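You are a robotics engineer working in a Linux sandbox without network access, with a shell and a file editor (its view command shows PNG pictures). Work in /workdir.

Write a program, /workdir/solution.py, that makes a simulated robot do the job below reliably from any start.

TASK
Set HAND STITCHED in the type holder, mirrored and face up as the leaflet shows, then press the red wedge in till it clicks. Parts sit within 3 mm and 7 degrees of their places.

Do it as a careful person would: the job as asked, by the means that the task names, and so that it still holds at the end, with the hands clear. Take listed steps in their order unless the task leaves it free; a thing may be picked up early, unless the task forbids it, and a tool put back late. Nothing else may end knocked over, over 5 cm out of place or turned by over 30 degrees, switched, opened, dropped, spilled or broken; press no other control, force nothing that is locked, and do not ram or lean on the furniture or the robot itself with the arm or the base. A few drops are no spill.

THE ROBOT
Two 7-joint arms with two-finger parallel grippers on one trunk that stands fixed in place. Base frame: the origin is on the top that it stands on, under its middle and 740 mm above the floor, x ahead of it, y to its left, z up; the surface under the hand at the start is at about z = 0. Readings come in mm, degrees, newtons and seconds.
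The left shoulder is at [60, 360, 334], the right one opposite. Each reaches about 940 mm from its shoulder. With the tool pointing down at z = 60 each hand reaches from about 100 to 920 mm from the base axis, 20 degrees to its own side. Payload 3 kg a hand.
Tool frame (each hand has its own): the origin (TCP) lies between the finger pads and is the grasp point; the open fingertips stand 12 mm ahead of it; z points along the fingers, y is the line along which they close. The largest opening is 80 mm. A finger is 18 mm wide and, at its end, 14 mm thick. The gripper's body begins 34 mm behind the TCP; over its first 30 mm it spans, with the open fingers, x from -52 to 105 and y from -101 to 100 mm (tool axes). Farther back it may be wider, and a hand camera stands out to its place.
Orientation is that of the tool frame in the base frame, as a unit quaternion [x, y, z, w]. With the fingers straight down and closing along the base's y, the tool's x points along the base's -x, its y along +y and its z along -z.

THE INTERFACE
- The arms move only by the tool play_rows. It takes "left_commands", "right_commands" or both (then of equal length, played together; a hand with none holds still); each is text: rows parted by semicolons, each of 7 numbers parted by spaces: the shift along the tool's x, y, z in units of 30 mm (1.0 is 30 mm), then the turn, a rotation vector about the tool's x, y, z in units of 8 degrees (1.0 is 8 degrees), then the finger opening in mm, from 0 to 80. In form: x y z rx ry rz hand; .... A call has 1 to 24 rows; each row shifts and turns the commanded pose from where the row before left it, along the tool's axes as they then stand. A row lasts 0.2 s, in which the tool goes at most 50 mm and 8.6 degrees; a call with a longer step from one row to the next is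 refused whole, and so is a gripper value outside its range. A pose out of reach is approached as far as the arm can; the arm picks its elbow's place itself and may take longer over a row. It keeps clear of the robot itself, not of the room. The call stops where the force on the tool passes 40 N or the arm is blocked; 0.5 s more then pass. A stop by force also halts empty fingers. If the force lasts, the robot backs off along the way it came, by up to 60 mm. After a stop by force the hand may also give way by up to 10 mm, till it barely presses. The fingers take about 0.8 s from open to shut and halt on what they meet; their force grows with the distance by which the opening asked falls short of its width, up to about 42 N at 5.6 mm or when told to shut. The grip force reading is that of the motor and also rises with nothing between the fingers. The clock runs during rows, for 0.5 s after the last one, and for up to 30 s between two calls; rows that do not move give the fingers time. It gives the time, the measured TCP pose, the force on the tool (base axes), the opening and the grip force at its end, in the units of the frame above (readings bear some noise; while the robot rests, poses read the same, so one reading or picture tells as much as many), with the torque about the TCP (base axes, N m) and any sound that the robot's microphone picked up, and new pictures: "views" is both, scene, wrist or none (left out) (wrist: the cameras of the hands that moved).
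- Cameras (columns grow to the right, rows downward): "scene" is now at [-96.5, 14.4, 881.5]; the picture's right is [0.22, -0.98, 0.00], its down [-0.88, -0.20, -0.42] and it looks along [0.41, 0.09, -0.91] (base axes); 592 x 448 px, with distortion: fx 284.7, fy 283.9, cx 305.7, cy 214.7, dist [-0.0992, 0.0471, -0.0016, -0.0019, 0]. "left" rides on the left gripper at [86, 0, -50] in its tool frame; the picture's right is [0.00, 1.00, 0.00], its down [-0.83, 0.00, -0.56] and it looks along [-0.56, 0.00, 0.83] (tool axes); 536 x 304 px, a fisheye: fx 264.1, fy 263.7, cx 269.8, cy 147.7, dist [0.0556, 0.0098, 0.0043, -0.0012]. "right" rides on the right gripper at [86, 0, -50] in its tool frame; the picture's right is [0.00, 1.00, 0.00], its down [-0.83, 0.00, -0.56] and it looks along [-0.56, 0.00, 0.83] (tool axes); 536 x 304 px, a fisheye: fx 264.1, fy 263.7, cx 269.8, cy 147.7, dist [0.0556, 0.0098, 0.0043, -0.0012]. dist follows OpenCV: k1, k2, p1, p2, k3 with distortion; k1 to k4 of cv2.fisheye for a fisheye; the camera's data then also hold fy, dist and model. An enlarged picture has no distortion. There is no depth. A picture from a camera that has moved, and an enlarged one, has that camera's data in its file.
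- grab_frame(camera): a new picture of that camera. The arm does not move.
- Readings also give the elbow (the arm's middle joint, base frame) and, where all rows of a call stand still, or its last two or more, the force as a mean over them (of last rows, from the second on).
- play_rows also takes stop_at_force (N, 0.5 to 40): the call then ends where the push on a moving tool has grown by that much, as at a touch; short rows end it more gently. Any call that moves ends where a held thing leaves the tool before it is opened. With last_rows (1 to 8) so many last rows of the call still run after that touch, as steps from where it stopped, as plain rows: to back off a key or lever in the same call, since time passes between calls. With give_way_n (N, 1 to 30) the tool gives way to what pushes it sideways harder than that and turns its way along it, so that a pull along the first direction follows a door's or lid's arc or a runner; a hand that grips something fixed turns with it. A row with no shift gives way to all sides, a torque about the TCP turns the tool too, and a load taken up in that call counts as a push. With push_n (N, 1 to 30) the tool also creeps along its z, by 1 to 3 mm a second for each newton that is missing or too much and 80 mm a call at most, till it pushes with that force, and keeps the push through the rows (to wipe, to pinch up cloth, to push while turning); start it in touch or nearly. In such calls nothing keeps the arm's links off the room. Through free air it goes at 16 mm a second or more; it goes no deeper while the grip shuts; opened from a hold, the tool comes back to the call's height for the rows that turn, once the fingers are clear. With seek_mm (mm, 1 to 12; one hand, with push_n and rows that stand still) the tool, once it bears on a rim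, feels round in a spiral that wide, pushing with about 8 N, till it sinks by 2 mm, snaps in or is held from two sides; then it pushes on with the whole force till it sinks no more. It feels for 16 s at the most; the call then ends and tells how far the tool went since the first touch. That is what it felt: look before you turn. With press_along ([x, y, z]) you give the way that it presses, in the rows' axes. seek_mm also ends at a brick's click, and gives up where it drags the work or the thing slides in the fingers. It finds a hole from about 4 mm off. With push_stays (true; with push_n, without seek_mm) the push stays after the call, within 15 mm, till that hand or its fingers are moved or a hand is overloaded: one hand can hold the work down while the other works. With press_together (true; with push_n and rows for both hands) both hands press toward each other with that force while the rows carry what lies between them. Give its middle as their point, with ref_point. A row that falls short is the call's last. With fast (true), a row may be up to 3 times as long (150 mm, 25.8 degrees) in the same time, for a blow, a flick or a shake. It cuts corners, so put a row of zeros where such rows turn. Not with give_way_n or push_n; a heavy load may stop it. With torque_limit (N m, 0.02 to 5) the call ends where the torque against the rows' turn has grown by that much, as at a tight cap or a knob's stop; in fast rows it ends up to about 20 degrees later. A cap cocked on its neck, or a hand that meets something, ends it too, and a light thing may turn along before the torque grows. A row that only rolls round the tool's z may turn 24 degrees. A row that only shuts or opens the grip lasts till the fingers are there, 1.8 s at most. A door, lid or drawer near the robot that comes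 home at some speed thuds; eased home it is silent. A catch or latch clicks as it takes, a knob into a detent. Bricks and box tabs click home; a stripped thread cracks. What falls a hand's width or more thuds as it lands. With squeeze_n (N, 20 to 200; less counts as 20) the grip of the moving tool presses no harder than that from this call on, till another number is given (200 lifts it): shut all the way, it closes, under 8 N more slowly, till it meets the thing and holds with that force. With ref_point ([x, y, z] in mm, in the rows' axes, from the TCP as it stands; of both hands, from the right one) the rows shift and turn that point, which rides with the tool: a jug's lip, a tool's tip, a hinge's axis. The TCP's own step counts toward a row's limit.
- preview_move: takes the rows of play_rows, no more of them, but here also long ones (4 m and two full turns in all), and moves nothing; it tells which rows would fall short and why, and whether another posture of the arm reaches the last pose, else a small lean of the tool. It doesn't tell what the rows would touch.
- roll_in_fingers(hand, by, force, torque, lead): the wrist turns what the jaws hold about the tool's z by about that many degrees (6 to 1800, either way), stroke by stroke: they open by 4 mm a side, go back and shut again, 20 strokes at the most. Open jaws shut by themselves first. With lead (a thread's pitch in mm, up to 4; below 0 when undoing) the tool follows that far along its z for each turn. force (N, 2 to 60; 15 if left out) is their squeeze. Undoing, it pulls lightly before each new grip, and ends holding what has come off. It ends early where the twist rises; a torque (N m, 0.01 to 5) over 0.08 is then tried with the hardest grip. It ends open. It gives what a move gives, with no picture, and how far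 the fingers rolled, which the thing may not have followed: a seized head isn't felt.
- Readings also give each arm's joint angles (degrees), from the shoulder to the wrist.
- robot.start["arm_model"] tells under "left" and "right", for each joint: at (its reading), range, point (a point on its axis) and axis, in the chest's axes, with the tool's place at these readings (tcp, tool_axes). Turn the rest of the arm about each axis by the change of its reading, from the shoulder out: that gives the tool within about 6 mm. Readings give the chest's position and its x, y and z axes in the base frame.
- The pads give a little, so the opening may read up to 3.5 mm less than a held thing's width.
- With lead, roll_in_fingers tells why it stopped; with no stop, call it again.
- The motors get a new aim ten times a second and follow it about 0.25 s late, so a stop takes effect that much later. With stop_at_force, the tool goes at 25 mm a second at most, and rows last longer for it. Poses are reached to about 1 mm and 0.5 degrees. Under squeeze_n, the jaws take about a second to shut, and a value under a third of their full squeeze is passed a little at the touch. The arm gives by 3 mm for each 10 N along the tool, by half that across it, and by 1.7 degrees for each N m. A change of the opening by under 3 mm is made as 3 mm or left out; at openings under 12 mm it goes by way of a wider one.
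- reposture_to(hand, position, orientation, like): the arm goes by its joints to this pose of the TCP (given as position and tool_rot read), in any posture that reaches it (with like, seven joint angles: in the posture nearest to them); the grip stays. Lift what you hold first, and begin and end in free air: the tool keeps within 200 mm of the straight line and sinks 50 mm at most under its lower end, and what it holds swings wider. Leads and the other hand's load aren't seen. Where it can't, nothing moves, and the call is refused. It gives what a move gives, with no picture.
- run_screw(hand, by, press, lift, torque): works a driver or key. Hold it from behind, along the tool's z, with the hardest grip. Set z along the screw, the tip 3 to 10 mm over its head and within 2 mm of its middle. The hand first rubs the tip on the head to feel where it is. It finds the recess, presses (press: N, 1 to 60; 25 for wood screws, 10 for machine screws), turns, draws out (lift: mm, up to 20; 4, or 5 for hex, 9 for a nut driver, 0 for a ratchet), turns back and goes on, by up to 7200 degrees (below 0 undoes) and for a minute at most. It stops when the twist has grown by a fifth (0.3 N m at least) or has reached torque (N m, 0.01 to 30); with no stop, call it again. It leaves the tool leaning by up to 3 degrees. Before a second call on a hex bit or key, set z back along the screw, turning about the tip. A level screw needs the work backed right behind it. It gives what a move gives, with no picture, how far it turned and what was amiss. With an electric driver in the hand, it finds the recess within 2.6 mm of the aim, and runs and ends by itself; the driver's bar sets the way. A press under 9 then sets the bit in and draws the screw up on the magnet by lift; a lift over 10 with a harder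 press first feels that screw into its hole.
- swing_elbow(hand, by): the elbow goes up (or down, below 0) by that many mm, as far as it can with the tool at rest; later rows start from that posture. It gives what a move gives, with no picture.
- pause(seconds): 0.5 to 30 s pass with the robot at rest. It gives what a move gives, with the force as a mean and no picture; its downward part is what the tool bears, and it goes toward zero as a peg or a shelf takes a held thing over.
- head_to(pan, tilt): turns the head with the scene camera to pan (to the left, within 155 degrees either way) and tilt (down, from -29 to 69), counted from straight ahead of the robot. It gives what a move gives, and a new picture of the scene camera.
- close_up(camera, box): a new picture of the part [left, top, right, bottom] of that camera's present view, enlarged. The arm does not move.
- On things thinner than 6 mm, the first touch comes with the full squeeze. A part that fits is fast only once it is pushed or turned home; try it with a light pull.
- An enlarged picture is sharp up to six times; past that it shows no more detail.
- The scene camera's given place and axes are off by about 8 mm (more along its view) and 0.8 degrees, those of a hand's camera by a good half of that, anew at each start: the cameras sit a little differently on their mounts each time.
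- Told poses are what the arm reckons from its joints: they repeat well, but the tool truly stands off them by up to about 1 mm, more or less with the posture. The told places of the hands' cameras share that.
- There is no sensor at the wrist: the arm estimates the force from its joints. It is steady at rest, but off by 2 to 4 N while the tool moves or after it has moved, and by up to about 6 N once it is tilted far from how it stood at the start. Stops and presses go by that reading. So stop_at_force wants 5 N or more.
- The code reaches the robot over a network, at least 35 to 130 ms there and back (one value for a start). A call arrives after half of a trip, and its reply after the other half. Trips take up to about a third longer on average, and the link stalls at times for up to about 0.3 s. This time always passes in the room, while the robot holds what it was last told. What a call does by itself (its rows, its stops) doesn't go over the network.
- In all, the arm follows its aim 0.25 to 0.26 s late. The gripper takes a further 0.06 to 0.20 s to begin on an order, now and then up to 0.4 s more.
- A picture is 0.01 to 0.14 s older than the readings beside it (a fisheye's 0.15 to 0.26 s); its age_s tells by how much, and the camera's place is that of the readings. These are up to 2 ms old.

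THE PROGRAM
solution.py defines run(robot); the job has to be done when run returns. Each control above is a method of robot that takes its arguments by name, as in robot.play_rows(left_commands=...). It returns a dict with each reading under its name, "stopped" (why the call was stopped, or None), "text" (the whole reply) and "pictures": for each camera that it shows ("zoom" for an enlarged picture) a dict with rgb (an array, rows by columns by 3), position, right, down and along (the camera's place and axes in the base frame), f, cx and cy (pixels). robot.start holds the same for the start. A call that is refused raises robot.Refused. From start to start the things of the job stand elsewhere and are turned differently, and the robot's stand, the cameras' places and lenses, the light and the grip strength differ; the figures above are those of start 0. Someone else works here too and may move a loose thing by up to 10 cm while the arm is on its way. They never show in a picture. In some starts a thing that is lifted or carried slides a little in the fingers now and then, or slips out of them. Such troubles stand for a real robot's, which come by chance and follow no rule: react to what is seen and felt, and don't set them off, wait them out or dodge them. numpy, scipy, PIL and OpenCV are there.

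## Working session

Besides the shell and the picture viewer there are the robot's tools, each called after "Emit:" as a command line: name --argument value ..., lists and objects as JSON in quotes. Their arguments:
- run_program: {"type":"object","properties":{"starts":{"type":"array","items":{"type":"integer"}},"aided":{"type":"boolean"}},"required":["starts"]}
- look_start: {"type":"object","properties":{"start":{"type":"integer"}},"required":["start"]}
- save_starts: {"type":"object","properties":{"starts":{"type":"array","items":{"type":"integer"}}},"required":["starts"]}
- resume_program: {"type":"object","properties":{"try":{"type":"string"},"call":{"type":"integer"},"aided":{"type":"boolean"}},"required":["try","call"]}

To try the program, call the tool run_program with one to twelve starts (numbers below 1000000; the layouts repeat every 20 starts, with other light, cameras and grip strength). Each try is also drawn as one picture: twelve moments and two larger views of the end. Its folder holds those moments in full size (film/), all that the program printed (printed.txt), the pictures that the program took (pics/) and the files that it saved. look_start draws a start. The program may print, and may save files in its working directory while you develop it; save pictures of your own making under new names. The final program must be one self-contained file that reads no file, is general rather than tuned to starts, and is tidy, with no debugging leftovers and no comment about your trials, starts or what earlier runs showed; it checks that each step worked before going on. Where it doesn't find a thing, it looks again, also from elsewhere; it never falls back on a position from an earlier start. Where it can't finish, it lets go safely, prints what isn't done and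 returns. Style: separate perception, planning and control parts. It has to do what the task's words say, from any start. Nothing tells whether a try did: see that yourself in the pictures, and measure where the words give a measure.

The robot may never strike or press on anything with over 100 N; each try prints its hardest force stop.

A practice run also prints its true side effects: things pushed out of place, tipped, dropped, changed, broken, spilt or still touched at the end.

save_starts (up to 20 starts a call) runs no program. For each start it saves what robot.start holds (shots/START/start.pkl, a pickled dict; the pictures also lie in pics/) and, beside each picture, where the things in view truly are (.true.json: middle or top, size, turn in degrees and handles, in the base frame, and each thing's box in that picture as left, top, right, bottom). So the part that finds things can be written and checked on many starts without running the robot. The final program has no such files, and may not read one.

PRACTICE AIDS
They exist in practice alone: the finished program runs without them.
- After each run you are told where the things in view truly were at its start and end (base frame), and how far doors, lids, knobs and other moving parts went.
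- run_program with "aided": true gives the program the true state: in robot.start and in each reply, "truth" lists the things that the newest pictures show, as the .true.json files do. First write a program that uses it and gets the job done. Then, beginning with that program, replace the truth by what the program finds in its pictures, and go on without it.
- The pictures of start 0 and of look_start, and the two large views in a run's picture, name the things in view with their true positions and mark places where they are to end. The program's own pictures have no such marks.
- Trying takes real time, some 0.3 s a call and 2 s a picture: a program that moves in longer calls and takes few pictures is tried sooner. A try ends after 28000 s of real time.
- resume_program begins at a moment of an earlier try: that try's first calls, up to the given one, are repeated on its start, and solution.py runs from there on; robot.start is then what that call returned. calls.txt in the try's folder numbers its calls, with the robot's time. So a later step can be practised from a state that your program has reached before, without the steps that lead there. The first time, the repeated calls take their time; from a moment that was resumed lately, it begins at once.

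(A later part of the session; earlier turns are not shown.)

```bash
cd /workdir && cat src/60_control.py src/70_job.py
```

```text
# ======================================================================================
# Control
# ======================================================================================

LOFT = 200.0  # from this height up, the arms go by their joints


class Trouble(Exception):
    """A step did not go as planned, so the table has to be looked over again."""


class Hand:
    """One arm with its gripper and camera."""

    def __init__(self, robot, name):
        self.robot, self.name = robot, name
        self.model = ArmModel(robot.start, name)
        self.mount = NOMINAL_MOUNT
        self.held = None  # the piece between the fingers, in the tool's frame
        self.heard = ""
        self.parked = False
        self.read(robot.start)
        self.aim, self.opening = self.tool, 80
        self.lens = View(robot.start["pictures"][name], self.tool, self.opening)

    def read(self, reply):
        axes = Rotation.from_quat(reply[f"{self.name}_tool_rot"]).as_matrix()
        self.tool = pose(reply[f"{self.name}_position"], axes)
        self.joints = np.array(reply[f"{self.name}_joint angles"])
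        self.gap = reply[f"{self.name}_finger_gap"]
        self.force = np.array(reply[f"{self.name}_contact_force"])
        self.heard += str(reply.get("heard") or "")
        return reply

    def move(self, *path, step=45.0, settle=1, **guards):
        """Follows the path; returns why it was stopped, or None."""
        poses = self.model.sweep(self.aim, self.joints[6], path, step)
        poses += (poses[-1:] or [self.aim]) * settle
        self.parked = False
        for first in range(0, len(poses), 24):
            part = [self.aim] + poses[first:first + 24]
            rows = [(*difference(here, there) / [30, 30, 30, 8, 8, 8], self.opening) for here, there in zip(part, part[1:])]
            text = ";".join(" ".join(f"{number:.5f}" for number in row) for row in rows)
            stopped = self.read(self.robot.play_rows(**{f"{self.name}_commands": text}, **guards))["stopped"]
            self.aim = self.tool if stopped else part[-1]
            if self.held and self.gap < width_in(self.held) - 4.0:
                self.held = None
                raise Trouble("a piece slipped out of the fingers")
            if stopped:
                return stopped
        return None

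    def travel(self, *path, step=45.0):
        """Moves through free air, and makes sure that the tool arrives."""
        for _ in range(3):
            stopped = self.move(*path, step=step)
            if stopped:
                raise Trouble(f"the {self.name} arm was stopped: {stopped}")
            error = difference(self.aim, self.tool)
            if np.abs(error).max() < 1.5:
                self.aim = nudged(self.aim, 0.3 * error)
                return
            self.aim, path = self.tool, path[-1:]
        raise Trouble(f"the {self.name} arm falls short")

    def grip(self, opening):
        """Opens or shuts the fingers and waits for them."""
        self.opening = opening
        self.move(settle=4)

    def raise_elbow(self):
        """Brings up an elbow that has drifted aside, as it might swing right out on a long way."""
        if abs(self.joints[2]) > 40.0:
            with suppress(self.robot.Refused):
                self.read(self.robot.swing_elbow(hand=self.name, by=200.0))

    def swing_to(self, goal):
        """Goes by the joints to a high pose, in its easiest posture; returns whether that was possible."""
        (easiest,), _ = self.model.solve([goal])
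        try:
            reply = self.robot.reposture_to(hand=self.name, position=goal[:3, 3].tolist(), like=easiest.tolist(),
                                            orientation=Rotation.from_matrix(goal[:3, :3]).as_quat().tolist())
        except self.robot.Refused:
            return False
        self.read(reply)
        arrived = np.abs(difference(goal, self.tool)).max() < 5.0
        self.aim, self.parked = goal if arrived else self.tool, False
        return arrived

    def park(self):
        """Rises to a resting pose in front of the shoulder, out of the other arm's way."""
        if self.parked:
            return
        x, y, z = self.aim[:3, 3]
        raised = at_height(self.aim, max(z, 330.0 if x > 470.0 else LOFT))
        if raised[2, 3] > z:
            self.move(raised)
        rest = tool_pose((390.0, self.model.shoulder[1], 560.0), 0.0)
        if not self.swing_to(rest):
            self.move(tool_pose((380.0, 0.0, raised[2, 3]), heading(raised)))
            if not self.swing_to(rest):
                raise Trouble(f"the {self.name} arm cannot get back to its rest")
        self.parked = True

    def look(self, box=None):
        if box is None:
            picture = self.robot.grab_frame(camera=self.name)["pictures"][self.name]
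        else:
            picture = self.robot.close_up(camera=self.name, box=[int(edge) for edge in box])["pictures"]["zoom"]
        axes = np.array([picture["right"], picture["down"], picture["along"]]).T @ CAMERA_AXES.T
        tool = pose(self.tool[:3, 3], Rotation.from_matrix(axes).as_matrix())
        return View(picture, tool, self.gap, self.mount)

    def look_at(self, point, width):
        """A close-up of about that width round a point."""
        whole = self.lens.placed(self.tool, self.mount)
        side = min(width * whole.focal[0] / np.linalg.norm(point - whole.camera[:3, 3]), whole.size[1])
        centre = np.clip(whole.project(point), side / 2, whole.size - side / 2)
        return self.look([*(centre - side / 2), *(centre + side / 2)])


# ======================================================================================
# The job
# ======================================================================================

HELD_BOX = [205, 174, 335, 304]  # the part of a hand's picture that shows the piece in the fingers
OVERVIEWS = {  # the point that a wide picture is aimed at, and the tool's yaw and lean for it
    "left": (((320, 500, 0), 0, 28), ((300, 295, 0), 0, 28), ((330, 75, 0), -40, 20)),
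    "right": (((300, -185, 0), 0, 28), ((330, 35, 0), 40, 20)),
}
ENTRY_GAP = 3.0  # a piece goes into the slot this far from its neighbour, and is then slid up to it
PATIENCE = 9  # setbacks in a row, with no further piece set, after which the job is given up


class Typesetter:
    """Does the job with one hand at a time, while the other one rests."""

    def __init__(self, robot):
        self.hands = {name: Hand(robot, name) for name in HANDS}
        self.planner = Planner({name: hand.model for name, hand in self.hands.items()})
        self.refused = robot.Refused
        self.busy = None
        self.origin = None  # the held piece as it stood before it was taken up
        self.last_seen = np.array([300.0, 0.0, 0.0])
        self.locked = False
        self.released = 0  # at how many places of the line a piece has been let go

    @property
    def bench(self):
        return self.planner.bench

    def use(self, name):
        if self.busy not in (None, name):
            self.hands[self.busy].park()
        self.busy = name
        return self.hands[name]

    def go(self, hand, goal):
        """Brings a hand to a pose over everything; long ways to or from high poses lead by its rest."""
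        if np.linalg.norm((goal - hand.aim)[:3, 3]) > 100.0:
            if max(goal[2, 3], hand.aim[2, 3]) > 170.0 and not hand.held:
                hand.park()
                hand.swing_to(at_height(goal, max(goal[2, 3], LOFT)))
            else:
                hand.raise_elbow()
        opening = round(max(hand.opening, hand.gap))
        try:
            hand.travel(*self.planner.route(hand.name, hand.aim, hand.joints[6], goal, opening, hand.held))
        except Trouble:
            self.planner.failures.append((hand.name, goal))
            raise

    # ---- Looking round ----

    def calibrate(self):
        """Finds how each camera sits on its hand, where that is not known yet."""
        for hand in self.hands.values():
            hand.park()
        for name, hand in self.hands.items():
            for yaw in (0.0, 30.0, -30.0):
                if hand.mount is NOMINAL_MOUNT:
                    self.use(name).opening = 80
                    hand.travel(looking_at(np.array([300.0, 0.8 * hand.model.shoulder[1], 0.0]), yaw, 25.0, 400.0))
                    hand.mount = fit_mount([hand.look(box) for box in FINGER_BOXES])

    def overview(self, offset):
        """Wide pictures of the table from both hands."""
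        views = []
        for name in HANDS:
            hand = self.use(name)
            hand.opening = 80
            hand.park()
            for point, yaw, lean in OVERVIEWS[name]:
                goal = looking_at(point + offset, yaw, lean, 400.0)
                hand.swing_to(goal)
                hand.travel(goal)
                views.append(hand.look())
        return views

    def look_down(self, point, distance, leans=(30.0, 15.0), tried=()):
        """Brings a camera over a point; returns its hand, or None where no hand can get there."""
        choice = self.planner.view(point, distance, self.busy, leans, tried)
        if choice is None:
            return None
        hand = self.use(choice[0])
        hand.opening = 80
        self.go(hand, choice[1])
        return hand

    def inspect(self, point, metal):
        """Looks at a point from three sides, and notes the piece that is there."""
        views = []
        for _ in range(3):
            hand = self.look_down(point, 170.0, (0.0,), [heading(view.tool) for view in views])
            if hand is None:
                return
            views.append(hand.look_at(point, 80.0))
        self.bench.loose += filter(None, [locate(views, metal, point, self.bench)])

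    def search(self, point, reach):
        """Notes the loose pieces within reach of a point."""
        bench, point = self.bench, np.array([*point[:2], 20.0])
        hand = self.look_down(point, 260.0)
        pieces = find_pieces(hand.look_at(point, 2 * reach + 30.0), point, reach, bench) if hand else []
        bench.loose += filter(bench.is_plain, pieces)
        for piece in sorted(pieces, key=lambda piece: -piece.match):
            if bench.is_free(piece.place) and (piece.match > 0.55 or piece.shape.metal in bench.missing()):
                self.inspect(piece.place, piece.shape.metal)

    def read_line(self):
        """Measures the holder and counts the pieces that stand in their places."""
        bench = self.bench
        hand = self.look_down(bench.holder[:3, 3], 300.0)
        if hand is None:
            raise Trouble("the holder is out of reach")
        views = [hand.look_at(apply(bench.holder, [x, 0, 25]), 160.0) for x in (-60, 60)]
        bench.holder, match = fit_holder(views, bench.holder, 8.0)
        if match < 0.35:
            raise Trouble("the holder is not where it seemed to be")
        bench.count = 0
        while bench.count < self.released:
            place = line_piece(bench.count).place
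            if find_set(views[int(place[0] > 0)], bench.holder, bench.count) is None:
                hand = self.look_down(apply(bench.holder, place), 200.0)
                if not hand or not find_set(hand.look_at(apply(bench.holder, place), 90.0), bench.holder, bench.count):
                    break
            bench.count += 1

    def survey(self):
        """Finds the holder, the trays and all pieces that are still needed."""
        for offset in np.array([(0, 0, 0), (-40, 50, 0), (40, -50, 0)], float):
            views = self.overview(offset)
            holder = spot_holder(views)
            if holder is not None:
                break
        else:
            raise Trouble("the holder is not to be seen")
        trays = spot_trays(views)
        self.planner.bench = Bench(holder, trays, clutter_heights(views, holder, trays))
        self.read_line()
        if self.bench.count < len(LINE):
            for tray in trays:
                self.search(tray[:3, 3], 95.0)
        tiles = grid(np.arange(130.0, 461.0, 110.0), np.arange(-440.0, 560.0, 110.0), [0.0]).reshape(-1, 3)
        for tile in [self.last_seen, *self.nearest_first(tiles)]:
            if self.bench.missing() and self.bench.level_at(tile) is not None:
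                self.search(tile, 75.0)
        slot = grid(np.arange(-110.0, 111.0, 22.0), [0.0], [30.0]).reshape(-1, 3)
        for point in self.nearest_first(apply(self.bench.holder, slot)):
            for metal in self.bench.missing():
                self.inspect(point, metal)

    def nearest_first(self, points):
        return sorted(points, key=lambda point: np.linalg.norm(point - self.last_seen))

    # ---- Handling ----

    def lower(self, hand, tool, lead_in, force):
        """Comes straight down to a pose from that far over it; returns how far short it was stopped."""
        if hand.model.lowest_joint(hand.joints)[0] - (hand.tool[2, 3] - tool[2, 3]) < 105.0:
            self.planner.failures.append((hand.name, tool))
            raise Trouble("the arm would come too near the table")
        stopped = hand.move(shift(z=lead_in) @ tool, tool, step=8.0, stop_at_force=force)
        return hand.tool[2, 3] - tool[2, 3] if stopped else 0.0

    def let_go(self, hand):
        """Opens the fingers and rises clear of the piece."""
        width, hand.held = hand.gap, None
        hand.grip(round(width + FINGER_ROOM))
        hand.travel(shift(z=HOVER) @ hand.aim, step=20.0)

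    def take(self, carry):
        """Takes the piece up, and returns the hand; returns None if the plan has to be made anew."""
        hand, piece = self.use(carry.hand), carry.piece
        self.last_seen, hand.opening = piece.place, opening_for(carry.pick, piece)
        grazing = carry.pick[2, 0] < -0.1
        self.go(hand, shift(z=HOVER) @ upright(carry.pick) if grazing else carry.pick @ shift(z=HOVER / carry.pick[2, 2]))
        found = find_again(hand.look_at(piece.place, 70.0), piece, self.bench.boxes(piece))
        if found is None:
            raise Trouble(f"{name_of(piece.kind)} is not where it was")
        pick, moved = found.pose @ inverse(piece.pose) @ carry.pick, difference(piece.pose, found.pose)
        piece.pose = found.pose
        if np.abs(moved[:3]).max() > 4.0 or np.abs(moved[3:]).max() > 10.0:
            return None
        if grazing:
            hand.travel(shift(z=HOVER) @ pick)
        if self.lower(hand, pick, 25.0, 9.0) > 2.0:
            self.planner.failures.append((hand.name, pick))
            raise Trouble(f"the fingers met something beside {name_of(piece.kind)}")
        hand.grip(0)
        if abs(hand.gap + 0.9 - width_in(in_fingers(pick, piece))) > 1.3:
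            self.planner.failures.append((hand.name, pick))
            self.let_go(hand)
            raise Trouble(f"{name_of(piece.kind)} is not square in the fingers")
        hand.held, self.origin = in_fingers(hand.tool, piece), piece
        self.bench.loose.remove(piece)
        hand.travel(shift(z=32.0) @ hand.aim, step=16.0)
        return hand

    def check_grip(self, hand, tolerance):
        """Looks at the held piece, and takes note if it has slid by more than the tolerance (mm)."""
        view = hand.look(HELD_BOX)
        found = fit_held(view, hand.held, 2.0)
        if found.match < 0.6:
            found = max(found, fit_held(view, hand.held, 5.0), key=lambda fit: fit.match)
        if found.match < 0.3:
            raise Trouble(f"{name_of(found.kind)} has shifted in the fingers")
        slide = difference(hand.held.pose, found.pose)
        if np.linalg.norm(slide[:3]) > tolerance or np.linalg.norm(slide[3:]) > 3.0 * tolerance:
            hand.held = found

    def put_down(self, hand, goal):
        """Stands the held piece at a pose on the table, feeling for the table."""
        tool = goal.pose @ inverse(hand.held.pose)
        self.go(hand, shift(z=32.0) @ tool)
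        self.lower(hand, shift(z=-0.5) @ tool, 20.0, 6.0)
        self.last_seen = goal.place
        self.let_go(hand)

    def insert(self, hand, carry):
        """Sets the held piece into the slot and slides it up to its neighbour."""
        bench, index = self.bench, self.bench.count
        place = line_piece(index)
        wanted = inverse(carry.put) @ bench.holder @ place.pose
        twin = min(hand.held.twins(), key=lambda twin: np.linalg.norm(difference(wanted, twin)[3:]))
        flip = inverse(twin) @ hand.held.pose

        def tool_for(x, lift):
            return bench.holder @ shift(x - place.place[0], 0, lift) @ place.pose @ flip @ inverse(hand.held.pose)

        for tolerance in (2.5, 0.0, 0.0):
            behind = place.place[0] - place.shape.half[0] - 7.0
            self.go(hand, upright(tool_for(behind, 36.0)) @ shift(-18.0))
            self.last_seen = hand.tool[:3, 3]
            self.check_grip(hand, tolerance)
            view = hand.look_at(apply(bench.holder, [behind + 10.0, 0.0, 30.0]), 90.0)
            boxes = [hand.held.carried_by(view.tool).box, *(piece.box for piece in bench.row)]
            holder, match = fit_holder([view], bench.holder, 3.0, boxes)
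            neighbour = find_set(view, holder, index - 1) if index else place
            if match < 0.3 or neighbour is None:
                raise Trouble("the holder is not where it was")
            slack = neighbour.place[0] - line_piece(index - 1).place[0] if index else 0.0
            bench.holder = holder
            if place.kind == WEDGE:
                entry, lift = place.place[0], 3.0
            else:
                entry, lift = place.place[0] + slack + ENTRY_GAP, 1.2
            if self.lower(hand, tool_for(entry, lift), 26.0, 12.0) < 2.5:
                break
            hand.travel(shift(z=30.0) @ hand.aim, step=16.0)
        else:
            raise Trouble(f"{name_of(place.kind)} does not go into the slot")
        if place.kind != WEDGE:
            hand.move(tool_for(place.place[0] + min(slack, 0.0) - 0.8, lift), step=1.0, stop_at_force=9.0)
        self.released = max(self.released, index + 1)
        self.let_go(hand)
        view = hand.look_at(apply(bench.holder, place.place), 90.0)
        if find_set(view, bench.holder, index) is None:
            raise Trouble(f"{name_of(place.kind)} is not in its place")
        bench.count += 1

    def advance(self):
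        """Makes one carry toward setting the next piece."""
        carry = self.planner.next_carry(self.busy)
        if carry is None:
            raise Trouble(f"there is no way to take {name_of(LINE[self.bench.count])}")
        hand = self.take(carry)
        if hand and carry.sets:
            self.insert(hand, carry)
        elif hand:
            goal = hand.held.carried_by(carry.put)
            goal = goal.resting(self.bench.level_at(goal.place))
            self.put_down(hand, goal)
            self.search(goal.place, 30.0)

    def set_next(self):
        """Sets the next piece of the line, in as many carries as that takes."""
        index = self.bench.count
        for _ in range(12):
            self.advance()
            if self.bench.count > index:
                return
        raise Trouble(f"{name_of(LINE[index])} cannot be brought into the line")

    def press_wedge(self):
        """Presses on the wedge's knob with shut fingers, harder and harder, until it clicks."""
        choice = self.planner.press(self.busy)
        if choice is None:
            raise Trouble("the wedge is out of reach")
        hand, over = self.use(choice[0]), choice[1]
        hand.opening, hand.heard = 0, ""
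        self.go(hand, shift(z=20.0) @ over)
        hand.grip(0)
        self.lower(hand, shift(z=-2.0) @ over, 12.0, 6.0)
        for depth in np.arange(4.0, 17.0):
            if "snap" in hand.heard or "click" in hand.heard or hand.force[2] > 32.0:
                break
            hand.move(shift(z=-depth) @ over, settle=2)
        self.locked = "snap" in hand.heard or "click" in hand.heard
        hand.travel(shift(z=HOVER) @ over, step=20.0)
        if not self.locked:
            raise Trouble("the wedge has not clicked")

    def recover(self):
        """Puts back what a hand still holds, and lifts that hand clear."""
        if self.busy:
            hand = self.hands[self.busy]
            self.last_seen = hand.tool[:3, 3]
            for _ in range(2):
                with suppress(Trouble, self.refused):
                    hand.travel(at_height(hand.aim, max(hand.aim[2, 3], 75.0)), step=20.0)
                    if hand.held:
                        self.put_down(hand, self.origin)

    def work(self):
        """Does the job, starting afresh after each setback; returns what is in the way, or None."""
        planner, problem, furthest = self.planner, None, 0
        while planner.setbacks < PATIENCE:
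            try:
                self.calibrate()
                self.survey()
                while self.bench.count < len(LINE):
                    self.set_next()
                    if self.bench.count > furthest:
                        furthest, planner.setbacks = self.bench.count, 0
                if not self.locked:
                    self.press_wedge()
                self.read_line()
                if self.bench.count < len(LINE):
                    raise Trouble(f"{name_of(LINE[self.bench.count])} is not in its place")
                return None
            except (Trouble, self.refused) as trouble:
                problem = str(trouble)
                planner.setbacks += 1
                self.recover()
        return problem

    def withdraw(self):
        for hand in self.hands.values():
            with suppress(Trouble, self.refused):
                hand.park()


def name_of(kind):
    return {SPACER: "a spacer", WEDGE: "the wedge", UNREAD: "a type"}.get(kind, f"the type {kind}")


def run(robot):
    setter = Typesetter(robot)
    problem = setter.work()
    setter.withdraw()
    if problem:
        count = setter.bench.count if setter.bench else 0
        print(f"Not done: {problem}. {count} of {len(LINE)} parts are set; the wedge is {'' if setter.locked else 'not '}locked.")
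    else:
        print("The line is set and the wedge has clicked in.")
```

```bash
cd /workdir && cat src/20_edges.py src/22_fingers.py src/24_holder.py; cat dev/trace.py dev/ld.py dev/sub.py dev/sum.sh dev/t_loc.py dev/drops.py dev/dropset.py
```

```text
# ======================================================================================
# Perception: fitting the edges of a model to a picture
# ======================================================================================


def hidden(eye, points, boxes):
    """Which points lie behind one of the boxes, each given as (pose, low corner, high corner)."""
    result = np.zeros(np.shape(points)[:-1], bool)
    for frame, low, high in boxes:
        into = inverse(frame)
        origin = apply(into, eye)
        rays = apply(into, points) - origin + 1e-9
        near, far = (np.asarray(low) - origin) / rays, (np.asarray(high) - origin) / rays
        enter, leave = np.minimum(near, far).max(-1), np.maximum(near, far).min(-1)
        result |= (enter < leave) & (enter < 0.995) & (leave > 0)
    return result


def finger_boxes(tool, opening, margin=0.0):
    """The two fingers, each as its pad's end and its wider root."""
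    boxes, inner = [], opening / 2
    for side in (tool, tool @ turn(z=180)):
        boxes.append((side, (-9 - margin, inner - margin, -9 - margin), (9 + margin, inner + 14 + margin, 12 + margin)))
        boxes.append((side, (-11 - margin, inner + 5, -20), (11 + margin, inner + 23 + margin, -7)))
        boxes.append((side, (-11 - margin, inner + 5, -40), (11 + margin, inner + 28 + margin, -20)))
    return boxes


def in_sight(view, points, boxes=()):
    own = [*finger_boxes(view.tool, view.opening, 0.8), (view.tool, (-40, -110, -100), (24, 110, -30))]
    return view.shows(points) & ~hidden(view.camera[:3, 3], points, [*own, *boxes])


def sample(image, pixels):
    flat = np.asarray(pixels, np.float32).reshape(len(pixels), -1, 2)
    values = cv2.remap(image, flat[..., 0], flat[..., 1], cv2.INTER_LINEAR, borderMode=cv2.BORDER_REPLICATE)
    return values.reshape(*np.shape(pixels)[:-1], *image.shape[2:])


def doubled(tangents):
    """Directions in a picture as doubled angles, which do not tell forward from backward."""
    across, down = unit(tangents).T
    return np.stack([across**2 - down**2, 2 * across * down], 1)


def edge_support(view, points, directions, offsets, blur):
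    """How much picture edge lies under the model's edges, for each offset of the whole model."""
    wanted = doubled(view.project(points + 0.1 * directions) - view.project(points))
    grain = cv2.GaussianBlur(view.grain, (0, 0), blur * view.scale(points.mean(0)))
    return (sample(grain, view.project(points + offsets[:, None])) * wanted).sum((1, 2))


def nearest_edges(view, points, directions, reach):
    """Searches across each projected model edge, within reach (mm), for an edge in the picture.

    Returns the places found, the normals, the pixels per mm, and weights from 0 (no edge) to 1.
    """
    pixels = view.project(points)
    tangents = unit(view.project(points + 0.1 * directions) - pixels)
    normals = tangents[:, ::-1] * [1, -1]
    scale = view.scale(points)
    span = max(2.5, reach * np.median(scale))
    steps = np.arange(-np.ceil(span) - 2, np.ceil(span) + 2.1, 0.5)
    grid = (pixels[:, None, None] + steps[:, None, None] * normals[:, None, None]
            + np.linspace(-2.5, 2.5, 5)[:, None] * tangents[:, None, None])
    profiles = sample(view.tones, grid).mean(2)
    slopes = np.linalg.norm(ndimage.gaussian_filter1d(profiles, 1.6, axis=1, order=1, mode="nearest"), axis=2) * 2
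    is_peak = (slopes >= np.roll(slopes, 1, 1)) & (slopes > np.roll(slopes, -1, 1)) & (np.abs(steps) <= span)
    merit = is_peak * np.sqrt(slopes) * np.exp(-(steps / span) ** 2)
    best, index = np.clip(merit.argmax(1), 1, len(steps) - 2), np.arange(len(points))
    before, peak, after = (slopes[index, best + offset] for offset in (-1, 0, 1))
    offsets = steps[best] + 0.25 * (before - after) / np.minimum(before - 2 * peak + after, -1e-9)
    weights = (merit.max(1) > 0) * np.clip(peak / 0.012 - 0.4, 0, 1)
    return pixels + np.where(weights > 0, offsets, 0)[:, None] * normals, normals, scale, weights


def fit_edges(sightings, arrange, spread, reaches):
    """Finds the numbers that bring model edges onto picture edges.

    sightings: (view, model points, model directions) each. arrange(numbers) gives the model's pose
    and the camera's pose for each. spread: how far each number is expected to lie from zero.
    Returns the numbers and, for each sighting, how well each of its points is matched (0 to 1).
    """
    numbers = np.zeros(len(spread))
    for reach in reaches:
        found = []
        for (view, points, directions), (model, camera) in zip(sightings, arrange(numbers)):
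            seen = view.camera @ inverse(camera) @ model
            found.append(nearest_edges(view, apply(seen, points), directions @ seen[:3, :3].T, reach))

        def misses(values):
            return [((view.project(apply(model, points), camera) - pixels) * normals).sum(1)
                    for (view, points, _), (model, camera), (pixels, normals, _, _)
                    in zip(sightings, arrange(values), found)]

        scale, weights = (np.concatenate([part[item] for part in found]) for item in (2, 3))
        tolerance = np.maximum(0.6, 0.3 * reach * scale)
        for _ in range(3):
            miss = np.concatenate(misses(numbers))
            slope = np.array([(np.concatenate(misses(numbers + step)) - miss) / 1e-3
                              for step in 1e-3 * np.eye(len(numbers))]).T
            trust = weights / (tolerance**2 + miss**2)
            normal = slope.T @ (slope * trust[:, None]) + np.diag(1.0 / np.square(spread))
            numbers = numbers - np.linalg.solve(normal, slope.T @ (trust * miss) + numbers / np.square(spread))
    return numbers, [weights * np.exp(-(miss / np.maximum(1.2, 0.3 * scale)) ** 2)
                     for miss, (_, _, scale, weights) in zip(misses(numbers), found)]


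# Edges of a finger in the tool's frame, with y counted from the pad's face.
FINGER_EDGES = np.array([
    [[7.44, 9.45, 9.60], [7.63, 9.33, -4.83]], [[8.15, 8.81, -4.60], [8.00, -0.54, -4.42]],
    [[8.87, 7.96, -4.66], [-8.80, 7.98, -4.64]], [[7.02, 12.02, 11.53], [5.73, 1.05, 12.31]],
    [[7.38, 14.33, 9.10], [7.51, 14.33, -4.85]], [[7.60, 15.70, -4.70], [8.42, 19.85, -12.20]],
    [[-10.46, 8.20, -4.90], [-10.76, 10.38, -8.71]], [[-9.05, -0.56, -4.57], [-9.28, 5.99, -4.63]],
])
FINGER_BOXES = ([85, 184, 205, 304], [335, 184, 455, 304])


def fit_mount(views):
    """Where the camera truly sits on the hand, from a close-up of each open finger; failing that, its nominal place."""
    outward = FINGER_EDGES + [0.0, 40.0, 0.0]
    models = [along_segments(outward * [1, side, 1], 1.2, 0.8) for side in (-1, 1)]
    offsets = grid(np.arange(-13.5, 14, 1.5), np.arange(-13.5, 14, 1.5), np.arange(-28, 29, 2.0)).reshape(-1, 3)
    offsets = offsets @ CAMERA_AXES.T
    views = [view.placed(np.eye(4), NOMINAL_MOUNT) for view in views]
    support = sum(edge_support(view, *model, -offsets, 0.6) for view, model in zip(views, models))
    rough = shift(*offsets[support.argmax()]) @ NOMINAL_MOUNT
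    sightings = []
    for view, (points, directions) in zip(views, models):
        view = view.placed(np.eye(4), rough)
        shown = view.shows(points)
        sightings.append((view, points[shown], directions[shown]))
    step, matches = fit_edges(sightings, lambda step: [(np.eye(4), nudged(rough, step))] * 2,
                              (5, 5, 5, 0.4, 0.4, 0.4), (1.5, 1.0, 0.5, 0.4))
    return nudged(rough, step) if min(match.sum() for match in matches) > 25 else NOMINAL_MOUNT


# ======================================================================================
# Perception: the table, the trays and the holder
# ======================================================================================

CELL = 3.0
TABLE = grid(np.arange(90.0, 661.0, CELL), np.arange(-560.0, 701.0, CELL), [0.0])[:, :, 0]


def table_hues(views, level):
    """The hues over the table in each view, counted from the view's median; nan where hidden."""
    points, layers = TABLE + UP * level, []
    for view in views:
        hues, shown = sample(view.hues, view.project(points)), in_sight(view, points)
        layers.append(np.where(shown[..., None], hues - np.median(hues[shown], axis=0), np.nan))
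    return np.array(layers)


def blend(layers, unseen):
    counts = np.isfinite(layers).sum(0)
    return np.where(counts > 0, np.nansum(layers, 0) / np.maximum(counts, 1), unseen).astype(np.float32)


def contrast(values, inside, outside):
    weights = inside / inside.sum() - outside / outside.sum()
    return cv2.filter2D(values, -1, weights.astype(np.float32), borderType=cv2.BORDER_REPLICATE)


def turned_cells(yaw):
    steps = np.arange(-52, 53) * CELL
    return np.moveaxis(apply(turn(z=-yaw), grid(steps, steps, [0.0])[:, :, 0]), -1, 0)[:2]


def spot_trays(views):
    """The poses of up to two trays: wooden squares that are paler than the table on all four sides."""
    hues = table_hues(views, TRAY_RIM)
    wooden = np.clip((0.32 - (hues[..., 1] - hues[..., 0])) / 0.12, 0, 1)
    pale = blend(np.clip(0.3 * hues[..., 2] - hues[..., 0], -0.2, 0.3) * wooden - 0.06 * (1 - wooden), 0.0)
    yaws, scores = np.arange(0, 90, 2.5), []
    for yaw in yaws:
        x, y = turned_cells(yaw)
        sides = []
        for out, along in ((x, y), (-x, y), (y, x), (-y, x)):
            band = (np.abs(along) < TRAY_HALF - 5) & (np.abs(out - TRAY_HALF) < 14)
            sides.append(contrast(pale, band & (out < TRAY_HALF), band & (out > TRAY_HALF)))
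        scores.append(0.7 * np.min(sides, 0) + 0.3 * np.mean(sides, 0))
    scores, trays = np.array(scores), []
    while len(trays) < 2 and scores.max() > 0.05:
        yaw, *cell = np.unravel_index(scores.argmax(), scores.shape)
        trays.append(shift(*TABLE[tuple(cell)]) @ turn(z=yaws[yaw]))
        scores[:, np.linalg.norm(TABLE - trays[-1][:3, 3], axis=2) < 1.9 * TRAY_HALF] = 0
    return trays


def spot_holder(views):
    """The rough pose of the holder: a blue-grey bar with wood on all sides and a red mark, or None."""
    hues = table_hues(views, PLATE[2])
    blue = blend(np.clip((hues[..., 1] - hues[..., 0]) / 0.5 - 0.4, 0, 1), 0.3)
    best, holder = 0.35, None
    for yaw in range(0, 180, 3):
        x, y = np.abs(turned_cells(yaw))
        plate = (x < PLATE[0]) & (y < PLATE[1])
        score = contrast(blue, plate & ((y > 12) | (x > 110)), (x < PLATE[0] + 24) & (y < PLATE[1] + 24) & ~plate)
        if score.max() > best:
            best, holder = score.max(), shift(*TABLE.reshape(-1, 3)[score.argmax()]) @ turn(z=yaw)
    if holder is None:
        return None
    redness = mark_redness(views, holder)
    return None if abs(redness) < 0.15 else holder @ turn(z=180 * (redness < 0))


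def within(frame, points, half_x, half_y):
    local = np.abs(apply(inverse(frame), points))
    return (local[..., 0] < half_x) & (local[..., 1] < half_y)


def clutter_heights(views, holder, trays):
    """A guess at the height of whatever else covers the table, cell by cell.

    Yellow things are limp and low. Pale things beside the work are baskets of cloth; the pale
    thing beyond it is the leaflet, which leans back.
    """
    work = within(holder, TABLE, PLATE[0] + 12, PLATE[1] + 12)
    for tray in trays:
        work |= within(tray, TABLE, TRAY_HALF + 6, TRAY_HALF + 6)

    def patches(strength):
        mask = (blend(np.clip(strength, 0, 1), 0.0) > 0.85) & ~work
        mask = cv2.morphologyEx(mask.astype(np.uint8), cv2.MORPH_CLOSE, np.ones((3, 3)))
        labels, count = ndimage.label(cv2.morphologyEx(mask, cv2.MORPH_OPEN, np.ones((9, 9))))
        return [labels == label for label in range(1, count + 1) if np.sum(labels == label) > 200]

    low, high = table_hues(views, 0.0), table_hues(views, BASKET_RIM)
    layers = [np.zeros(work.shape), *(50.0 * patch for patch in patches(low[..., 1] / -0.25))]
    for patch in patches((high[..., 1] - high[..., 0]) / 0.25 * (TABLE[..., 0] < 440.0)):
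        if np.median(TABLE[patch][:, 0]) < 400.0:
            inward = CELL * ndimage.distance_transform_edt(patch)
            layers.append(patch * (BASKET_RIM + np.clip(0.5 * inward - 15.0, 0.0, 35.0)))
    for patch in patches((low[..., 1] - low[..., 0]) / 0.27):
        if np.median(TABLE[patch][:, 0]) >= 450.0:
            behind = ndimage.binary_opening(np.maximum.accumulate(patch), np.ones((1, 25)))
            layers.append(np.minimum(LEAFLET_SLOPE * CELL * np.cumsum(behind, axis=0), 280.0))
    return np.max(layers, axis=0).astype(np.float32)


def holder_edges(eye):
    """Points and directions on the holder's edges that show from the eye, in the holder's frame."""
    plate, outside, inside = (rectangle(*size) for size in (PLATE, RIM_OUTSIDE, RIM_INSIDE))
    segments = [*loop(plate), *loop(outside), *loop(inside), *loop(apply(MARK, rectangle(8.0, 5.0, 16.4)))]
    segments += [*loop(plate * [1, 1, 0])]
    parts = [along_segments([ends], 4.0 if np.ptp(np.array(ends)[:, 0]) > 30 else 1.5, 1.0) for ends in segments]
    points, directions = (np.vstack(part) for part in zip(*parts))
    solids = [(np.eye(4), (-x + 0.1, -y + 0.1, 0.1), (x - 0.1, y - 0.1, z - 0.1)) for x, y, z in (PLATE, RIM_OUTSIDE)]
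    shown = ~hidden(eye, points, solids)
    return points[shown], directions[shown]


def fit_holder(views, guess, search, boxes=()):
    """The holder's pose near a guess, from its edges, and the share of them that was found."""
    models = []
    for view in views:
        points, directions = holder_edges(apply(inverse(guess), view.camera[:3, 3]))
        shown = in_sight(view, apply(guess, points), boxes)
        if shown.sum() > 20:
            models.append((view, points[shown], directions[shown]))
    if not models:
        return guess, 0.0
    middle = shift(np.vstack([points for _, points, _ in models])[:, 0].mean())
    ends_seen = sum(np.sum(np.abs(directions[:, 1]) > 0.9) for _, _, directions in models) > 25
    steps = np.arange(-search, search + 0.1, 1.0)
    offsets = grid(steps if ends_seen else [0.0], steps, [0.0]).reshape(-1, 3) @ guess[:3, :3].T
    best = (-np.inf, guess)
    for yaw in np.arange(-0.4 * search, 0.41 * search, 0.6):
        frame = guess @ middle @ turn(z=yaw) @ inverse(middle)
        support = sum(edge_support(view, apply(frame, points), directions @ frame[:3, :3].T, offsets, 0.5)
                      for view, points, directions in models)
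        best = max(best, (support.max(), shift(*offsets[support.argmax()]) @ frame), key=lambda pair: pair[0])

    def moved(step):
        return best[1] @ shift(step[0], step[1]) @ turn(z=step[2])

    step, matches = fit_edges(models, lambda step: [(moved(step), view.camera) for view, _, _ in models],
                              (3.0 if ends_seen else 0.01, 3.0, 1.0), (1.5, 1.0, 0.8))
    return moved(step), float(np.concatenate(matches).mean())


def mark_redness(views, holder):
    """How much redder the mark's place is than the like place at the other end."""
    patch = apply(MARK, grid(np.arange(-6, 7, 2), np.arange(-4, 2, 1.5), [16.4]).reshape(-1, 3))
    ends = np.array([apply(holder, patch), apply(holder @ turn(z=180), patch)])
    red = []
    for view in views:
        red.append(np.where(in_sight(view, ends), sample(view.hues, view.project(ends))[..., 0], np.nan))
    red = np.moveaxis(red, 1, 0).reshape(2, -1)
    levels = [np.nanpercentile(end, 75) if np.isfinite(end).any() else 0.2 for end in red]
    return levels[0] - levels[1]




# ---------------- dev tracing (not part of the solution) ----------------
import pickle, time as _time, traceback as _tb
np.set_printoptions(precision=1, suppress=True, linewidth=220)
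_OUT = open('out.txt', 'w'); _LOG = []; _T = [0.0]; _CALL=[0]; _TRUTH=[None]; _NPIC=[0]
def P(*a): print(f'{_T[0]:6.1f} #{_CALL[0]}', *a, file=_OUT, flush=True)
def _s(x):
    if isinstance(x, Piece): return f"<{x.kind} {x.place} h{heading(x.pose):.1f} z{x.pose[2,:3]*10} m{x.match:.2f}>"
    if isinstance(x, np.ndarray) and x.shape == (4, 4): return f"[{x[:3,3]} h{heading(x):.1f} l{np.degrees(np.arcsin(np.clip(x[2,0],-1,1))):.1f}]"
    if isinstance(x, View): return f"v{getattr(x,'n','?')}"
    if isinstance(x, Carry): return f"Carry({x.cost:.2f} {x.hand} {_s(x.piece)} {_s(x.pick)} -> {_s(x.put)} {x.sets})"
    if isinstance(x, (list, tuple)): return '(' + ', '.join(map(_s, x)) + ')'
    if isinstance(x, (float, np.floating)): return f"{x:.2f}"
    if isinstance(x, Hand): return x.name
    return str(x)
def _freeze(x):
    if isinstance(x, View): return ('V', x.n, x.tool, x.mount)
    if isinstance(x, Piece): return ('P', x.kind, x.pose.copy(), x.match)
    if isinstance(x, list): return [_freeze(y) for y in x]
    if isinstance(x, tuple): return ('T', [_freeze(y) for y in x])
    if isinstance(x, Bench): return ('B', x.holder.copy(), x.trays, x.clutter.astype(np.float16), [_freeze(p) for p in x.loose], x.count)
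    if callable(x): return None
    return x
_VIEWS=[]; _DEPTH=[0]
def _wrap(name, show=lambda a: ''):
    f = globals()[name]
    def g(*a):
        _DEPTH[0]+=1; t=_time.process_time()
        try: r = f(*a)
        finally: _DEPTH[0]-=1
        if not _DEPTH[0]:
            _LOG.append((name, [_freeze(x) for x in a], _freeze(r)))
            P('  ', name, _s(a[0]), show(a), '=>', _s(r), f'({_time.process_time()-t:.1f}s)')
        return r
    globals()[name] = g
for _n, _sh in (('fit_mount', lambda a: ''), ('spot_holder', lambda a: ''), ('spot_trays', lambda a: ''), ('fit_holder', lambda a: _s(a[1])), ('find_pieces', lambda a: ''), ('locate', lambda a: f'{a[1]} {a[2]}'),
                ('find_again', lambda a: _s(a[1])), ('fit_held', lambda a: _s(a[1])), ('find_set', lambda a: f'{a[2]} nominal {line_piece(a[2]).place[0]:.1f}')):
    _wrap(_n, _sh)
_look = Hand.look
def _l(self, box=None):
    v = _look(self, box); v.n = len(_VIEWS); _VIEWS.append({k: x for k, x in v.__dict__.items()}); _VIEWS[-1]['hand']=self.name; _VIEWS[-1]['truth']=_TRUTH[0]; return v
Hand.look = _l
_move = Hand.move
def _m(self, *path, **k):
    r='exc'
    try: r = _move(self, *path, **k); return r
    finally:
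        e = difference(path[-1], self.tool) if path else np.zeros(6)
        P('    move', self.name, _s(path[-1]) if path else '', len(path), k.get('stop_at_force', ''), 'err', e, 'F', self.force, 'gap', self.gap, 'q', np.round(self.joints).astype(int), r or '', self.heard)
Hand.move = _m
_next = Planner.next_carry
def _n(self, *a):
    t=_time.process_time(); r = _next(self, *a); P('PLAN', self.bench.count, _s(r), f'({_time.process_time()-t:.1f}s)'); return r
Planner.next_carry = _n
def _ti(self, *a): Exception.__init__(self, *a); P('TROUBLE', *a)
Trouble.__init__ = _ti
class _Robot:
    def __init__(s, r): s._r = r; s.start = r.start; s.Refused = r.Refused
    def __getattr__(s, n):
        def f(**k):
            r = getattr(s._r, n)(**k); _T[0] = r.get('t', _T[0]); _CALL[0]+=1; _TRUTH[0]=r.get('truth')
            if n not in('play_rows','close_up','grab_frame'): P('   ', n, r['stopped'], np.round(r[k.get('hand','left')+'_joint angles']))
            return r
        return f
_run = run
def run(robot):
    try: _run(_Robot(robot))
    except BaseException: P(_tb.format_exc()); raise
    finally:
        P('END')
        for v in _VIEWS: v['rgb']=cv2.imencode('.png',v['rgb'])[1]
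        pickle.dump((_LOG, _VIEWS), open('log.pkl', 'wb'))
import glob,pickle,sys,time
for f in sorted(glob.glob('/workdir/src/*.py')):
    exec(compile(open(f).read(),f,'exec'))
sys.path.insert(0,'/workdir')
from mont import mont
np.set_printoptions(precision=2,suppress=True,linewidth=200)
def mkview(d):
    v=View.__new__(View); v.__dict__.update(d); return v
def load(path):
    log,T=pickle.load(open(path,'rb'))
    return [(t,h,mkview(d)) for t,h,d in log],T
def bgr(v): return np.ascontiguousarray(v.rgb[...,::-1])
def survey(s): return load(glob.glob(f'/workdir/runs/01[12]_start{s}/log.pkl')[0])
def ortho(v,x0,x1,y0,y1,z,res):
    X,Y=np.meshgrid(np.arange(x1,x0,-res),np.arange(y1,y0,-res),indexing='ij')
    px=v.project(np.stack([X,Y,X*0+z],-1)).astype(np.float32)
    return cv2.remap(bgr(v),px[...,0],px[...,1],cv2.INTER_CUBIC)
def calibrated(s):
    import os
    f=f'/tmp/cal{s}.pkl'; L,T=survey(s)
    if not os.path.exists(f): pickle.dump({hh:fit_mount([v for tg,h,v in L if tg=='f80' and h==hh]) for hh in HANDS},open(f,'wb'))
    M=pickle.load(open(f,'rb'))
    for tg,h,v in L: v.mount=M[h]
    return L,T
DEBUG=False
def draw(v,pieces,img=None):
    i=bgr(v).copy() if img is None else img
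    for p in pieces:
        pts,_=shown_edges(v,p,())
        for x,y in v.project(apply(p.pose,pts)): cv2.circle(i,(int(x*4),int(y*4)),3,(0,255,0),-1,cv2.LINE_AA,2)
        x,y=v.project(p.place); cv2.putText(i,f"{p.kind}{'' if p.upright else ' L' if p.pose[2,2]>-.5 else ' D'} {p.match:.2f}",(int(x)+10,int(y)-25),0,.55,(255,255,0),2)
    return i
def runlog(path):
    L,V=pickle.load(open(sorted(glob.glob(f'/workdir/runs/{path}*/log.pkl'),key=len)[0],'rb'))
    vs=[]
    for d in V:
        d=dict(d); d['rgb']=cv2.imdecode(d['rgb'],-1); vs.append(mkview(d))
    def thaw(x):
        if isinstance(x,tuple) and x and isinstance(x[0],str):
            if x[0]=='V': return vs[x[1]].placed(x[2],x[3])
            if x[0]=='P': return Piece(*x[1:])
            if x[0]=='B': return Bench(x[1],x[2],x[3].astype(np.float32),thaw(x[4]),x[5])
            if x[0]=='T' and len(x)==2: return tuple(thaw(y) for y in x[1])
        if isinstance(x,list): return [thaw(y) for y in x]
        return x
    return [(n,thaw(a),thaw(r)) for n,a,r in L],vs
def sheet(imgs,cols,out='/workdir/v.png',scale=1):
    h=max(i.shape[0] for i in imgs); w=max(i.shape[1] for i in imgs); rows=-(-len(imgs)//cols)
    S=np.zeros((rows*h,cols*w,3),np.uint8)
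    for k,i in enumerate(imgs): S[k//cols*h:k//cols*h+i.shape[0],k%cols*w:k%cols*w+i.shape[1]]=i
    cv2.imwrite(out,cv2.resize(S,None,fx=scale,fy=scale,interpolation=cv2.INTER_AREA) if scale!=1 else S)
def label(i,t): cv2.putText(i,str(t),(5,20),0,.6,(0,0,255),2); return i
def sub(p,a,b):
    p='/workdir/src/'+p; s=open(p).read(); assert s.count(a)==1,(p,a,s.count(a)); open(p,'w').write(s.replace(a,b))
def between(p,a,b,new):
    p='/workdir/src/'+p; s=open(p).read(); assert s.count(a)==1,(p,a,s.count(a)); i=s.index(a); j=s.index(b,i+1) if b else len(s); open(p,'w').write(s[:i]+new+s[j:])
#!/bin/sh
# summary of runs: plans (short), troubles, stops
for d in /workdir/runs/$1*; do echo "== $d $(cat $d/printed.txt | tail -1)"; grep -E "${2:-TROUBLE|stopped|Error|PLAN.*False|None \(.*s\)$}" $d/out.txt | sed -E 's/z\[[^]]*\]//g; s/err \[[^]]*\]//; s/  +/ /g; s/stopped in row/STOP/; s/the force on the tool changed.*/guard/' | cut -c1-${3:-200}; done
exec(open('/workdir/dev/t_drop.py').read().split("if __name__=='__main__':\n  for k")[0])
class FakeRobot: pass
start=pickle.load(open(glob.glob('/workdir/shots/*/start.pkl')[0],'rb'))
pl=Planner({h:ArmModel(start,h) for h in HANDS})
for k,(run,b,kind,t,vs) in enumerate(dropset(sys.argv[1:])):
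    c=np.array(t['centre']); t0=time.time()
    if k==16: continue
    ps=find_pieces(vs[0],c,75,b); near=[p for p in ps if np.linalg.norm(p.place-c)<16]
    extra=[f'{p.kind}{p.match:.2f}' for p in ps if min(np.linalg.norm(p.place-x['centre']) for x in vs[0].truth)>14]
    s=' '.join(f"{p.kind}{st(p)} d{np.linalg.norm(p.place-c):.0f} m{p.match:.2f} plain={b.is_plain(p)}" for p in near)
    p=locate(vs[1:],SHAPES[kind].metal,near[0].place,b) if near else None
    if p:
        s+=f" -> {p.kind}{st(p)} d{np.linalg.norm(p.place-c):.0f} m{p.match:.2f} again "+' '.join(f'{q.match:.2f}' if q else '-' for q in [find_again(v,p,b.boxes()) for v in vs[1:]])
        b.loose=[p]; pl.bench=b; b.candidates=lambda kind:[p]; cr=pl.next_carry(None)
        s+=f" plan {cr.cost:.1f} {cr.hand} z{cr.pick[2,3]:.1f} {'set' if cr.sets else st(cr.outcome)}" if cr else ' NO PLAN'
    print(k,kind,t['tilt'],s,extra,f'{time.time()-t0:.0f}s')

# ---- dev: drop pieces on awkward places and photograph them ----
def _drops(robot):
    s = Typesetter(robot); s.calibrate(); s.survey(); b = s.bench
    rng = np.random.default_rng(int(abs(b.holder[0, 3]) * 1000) % 9973)
    def guarded(f):
        try: return f()
        except Trouble: s.recover()
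    for _ in range(4): guarded(s.set_next)
    spots = [apply(b.holder, [x, rng.uniform(-30, 30) if x > -70 else rng.uniform(-16, 16), 0]) for x in (-85, -45, -5, 35, 75, 112)]
    for tray in b.trays:
        side = min((tray @ turn(z=a) for a in range(0, 360, 90)), key=lambda t: np.linalg.norm(apply(t, [90, 0, 0]) - b.holder[:3, 3]))
        spots.append(apply(side, [87 + rng.uniform(-6, 6), rng.choice([-25, 25]), 0]))
    rng.shuffle(spots); done = []
    order = sorted(b.loose, key=lambda p: rng.uniform() - 0.5 * (p.kind == SPACER))
    for piece in order:
        if not spots: break
        ways = sorted((c for c in s.planner.settings(piece) if c.cost < 3), key=cost_of) if piece.upright else []
        if not ways: continue
        hand = guarded(lambda: s.take(ways[0]))
        if not hand: continue
        spot = spots.pop()
        tools = [tool_pose((*spot[:2], 75), y + rng.uniform(0, 30)) for y in range(0, 360, 30)]
        c = s.planner.costs(hand.name, tools, 30, s.planner.terrain()) + rng.uniform(0, 1, 12)
        def drop():
            s.go(hand, tools[c.argmin()]); hand.held = None; hand.opening = 26
            hand.move(shift(*rng.uniform(-20, 20, 2)) @ hand.aim, settle=3)
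        guarded(drop); done.append((piece.kind, spot)); P('DROP', piece.kind, spot)
    s.overview(np.zeros(3))
    hand = s.look_down(b.holder[:3, 3], 300.0)
    views = [hand.look_at(apply(b.holder, [x, 0, 25]), 160.0) for x in (-60, 60)]
    b.holder, _ = fit_holder(views, b.holder, 8.0)
    names = lambda k: {'_': 'spacer block', '#': 'locking wedge'}.get(k, f'letter {k.lower()} type')
    sets = []
    for kind, spot in done:
        point = np.array([*spot[:2], 25.0]); vs = []
        hand = s.look_down(point, 260.0); vs.append(hand.look_at(point, 180.0))
        tr = [t for t in _TRUTH[0] if t['name'] == names(kind)]
        t = min(tr, key=lambda t: np.linalg.norm(np.array(t['centre']) - point)) if tr else None
        if t is None or np.linalg.norm(np.array(t['centre']) - point) > 90: continue
        point = np.array(t['centre']); first = None
        for _ in range(3):
            tools = [looking_at(point, y, 0.0, 170.0) for y in range(0, 360, 15)]
            extra = np.array([sum(3.0 * (abs(wrap(heading(tl) - heading(v.tool))) < 80) for v in vs[1:]) for tl in tools], float)
            ch = s.planner.best_of(tools, extra, 80, s.busy)
            if ch:
                def see():
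                    h = s.use(ch[0]); h.opening = 80; s.go(h, ch[1]); vs.append(h.look_at(point, 80.0))
                guarded(see)
        sets.append((kind, t, [v.n for v in vs]))
    _LOG.append(('drops', [b.holder, b.trays, b.count], sets))
_run = _drops
exec(open('/workdir/dev/t_set.py').read().split("if __name__")[0])
def dropset(pats):
    out=[]
    for run in runs(pats):
        L,V=runlog(run)
        for n,a,r in L:
            if n=='drops':
                for kind,t,ns in r: out.append((run,Bench(a[0],a[1],np.zeros(TABLE.shape[:2],np.float32),[],a[2]),kind,t,[V[i] for i in ns]))
    return out
def crop(v,p,mm,px=200,img=None):
    c=v.project(np.array(p,float)); s=v.scale(np.array(p,float))
    return cv2.resize(cv2.getRectSubPix(bgr(v) if img is None else img,(int(mm*s),int(mm*s)),tuple(map(float,c))),(px,px),interpolation=cv2.INTER_AREA)
if __name__=='__main__':
    ims=[]
    for k,(run,b,kind,t,vs) in enumerate(dropset(sys.argv[1:])):
        loc=apply(inverse(b.holder),t['centre']); print(k,run,kind,t['centre'],t['tilt'],'holder',loc.round(),len(vs))
        ims+=[label(crop(v,t['centre'],60),f'{k}{kind}') for v in (vs+vs)[:2]]
    sheet(ims,8)
```

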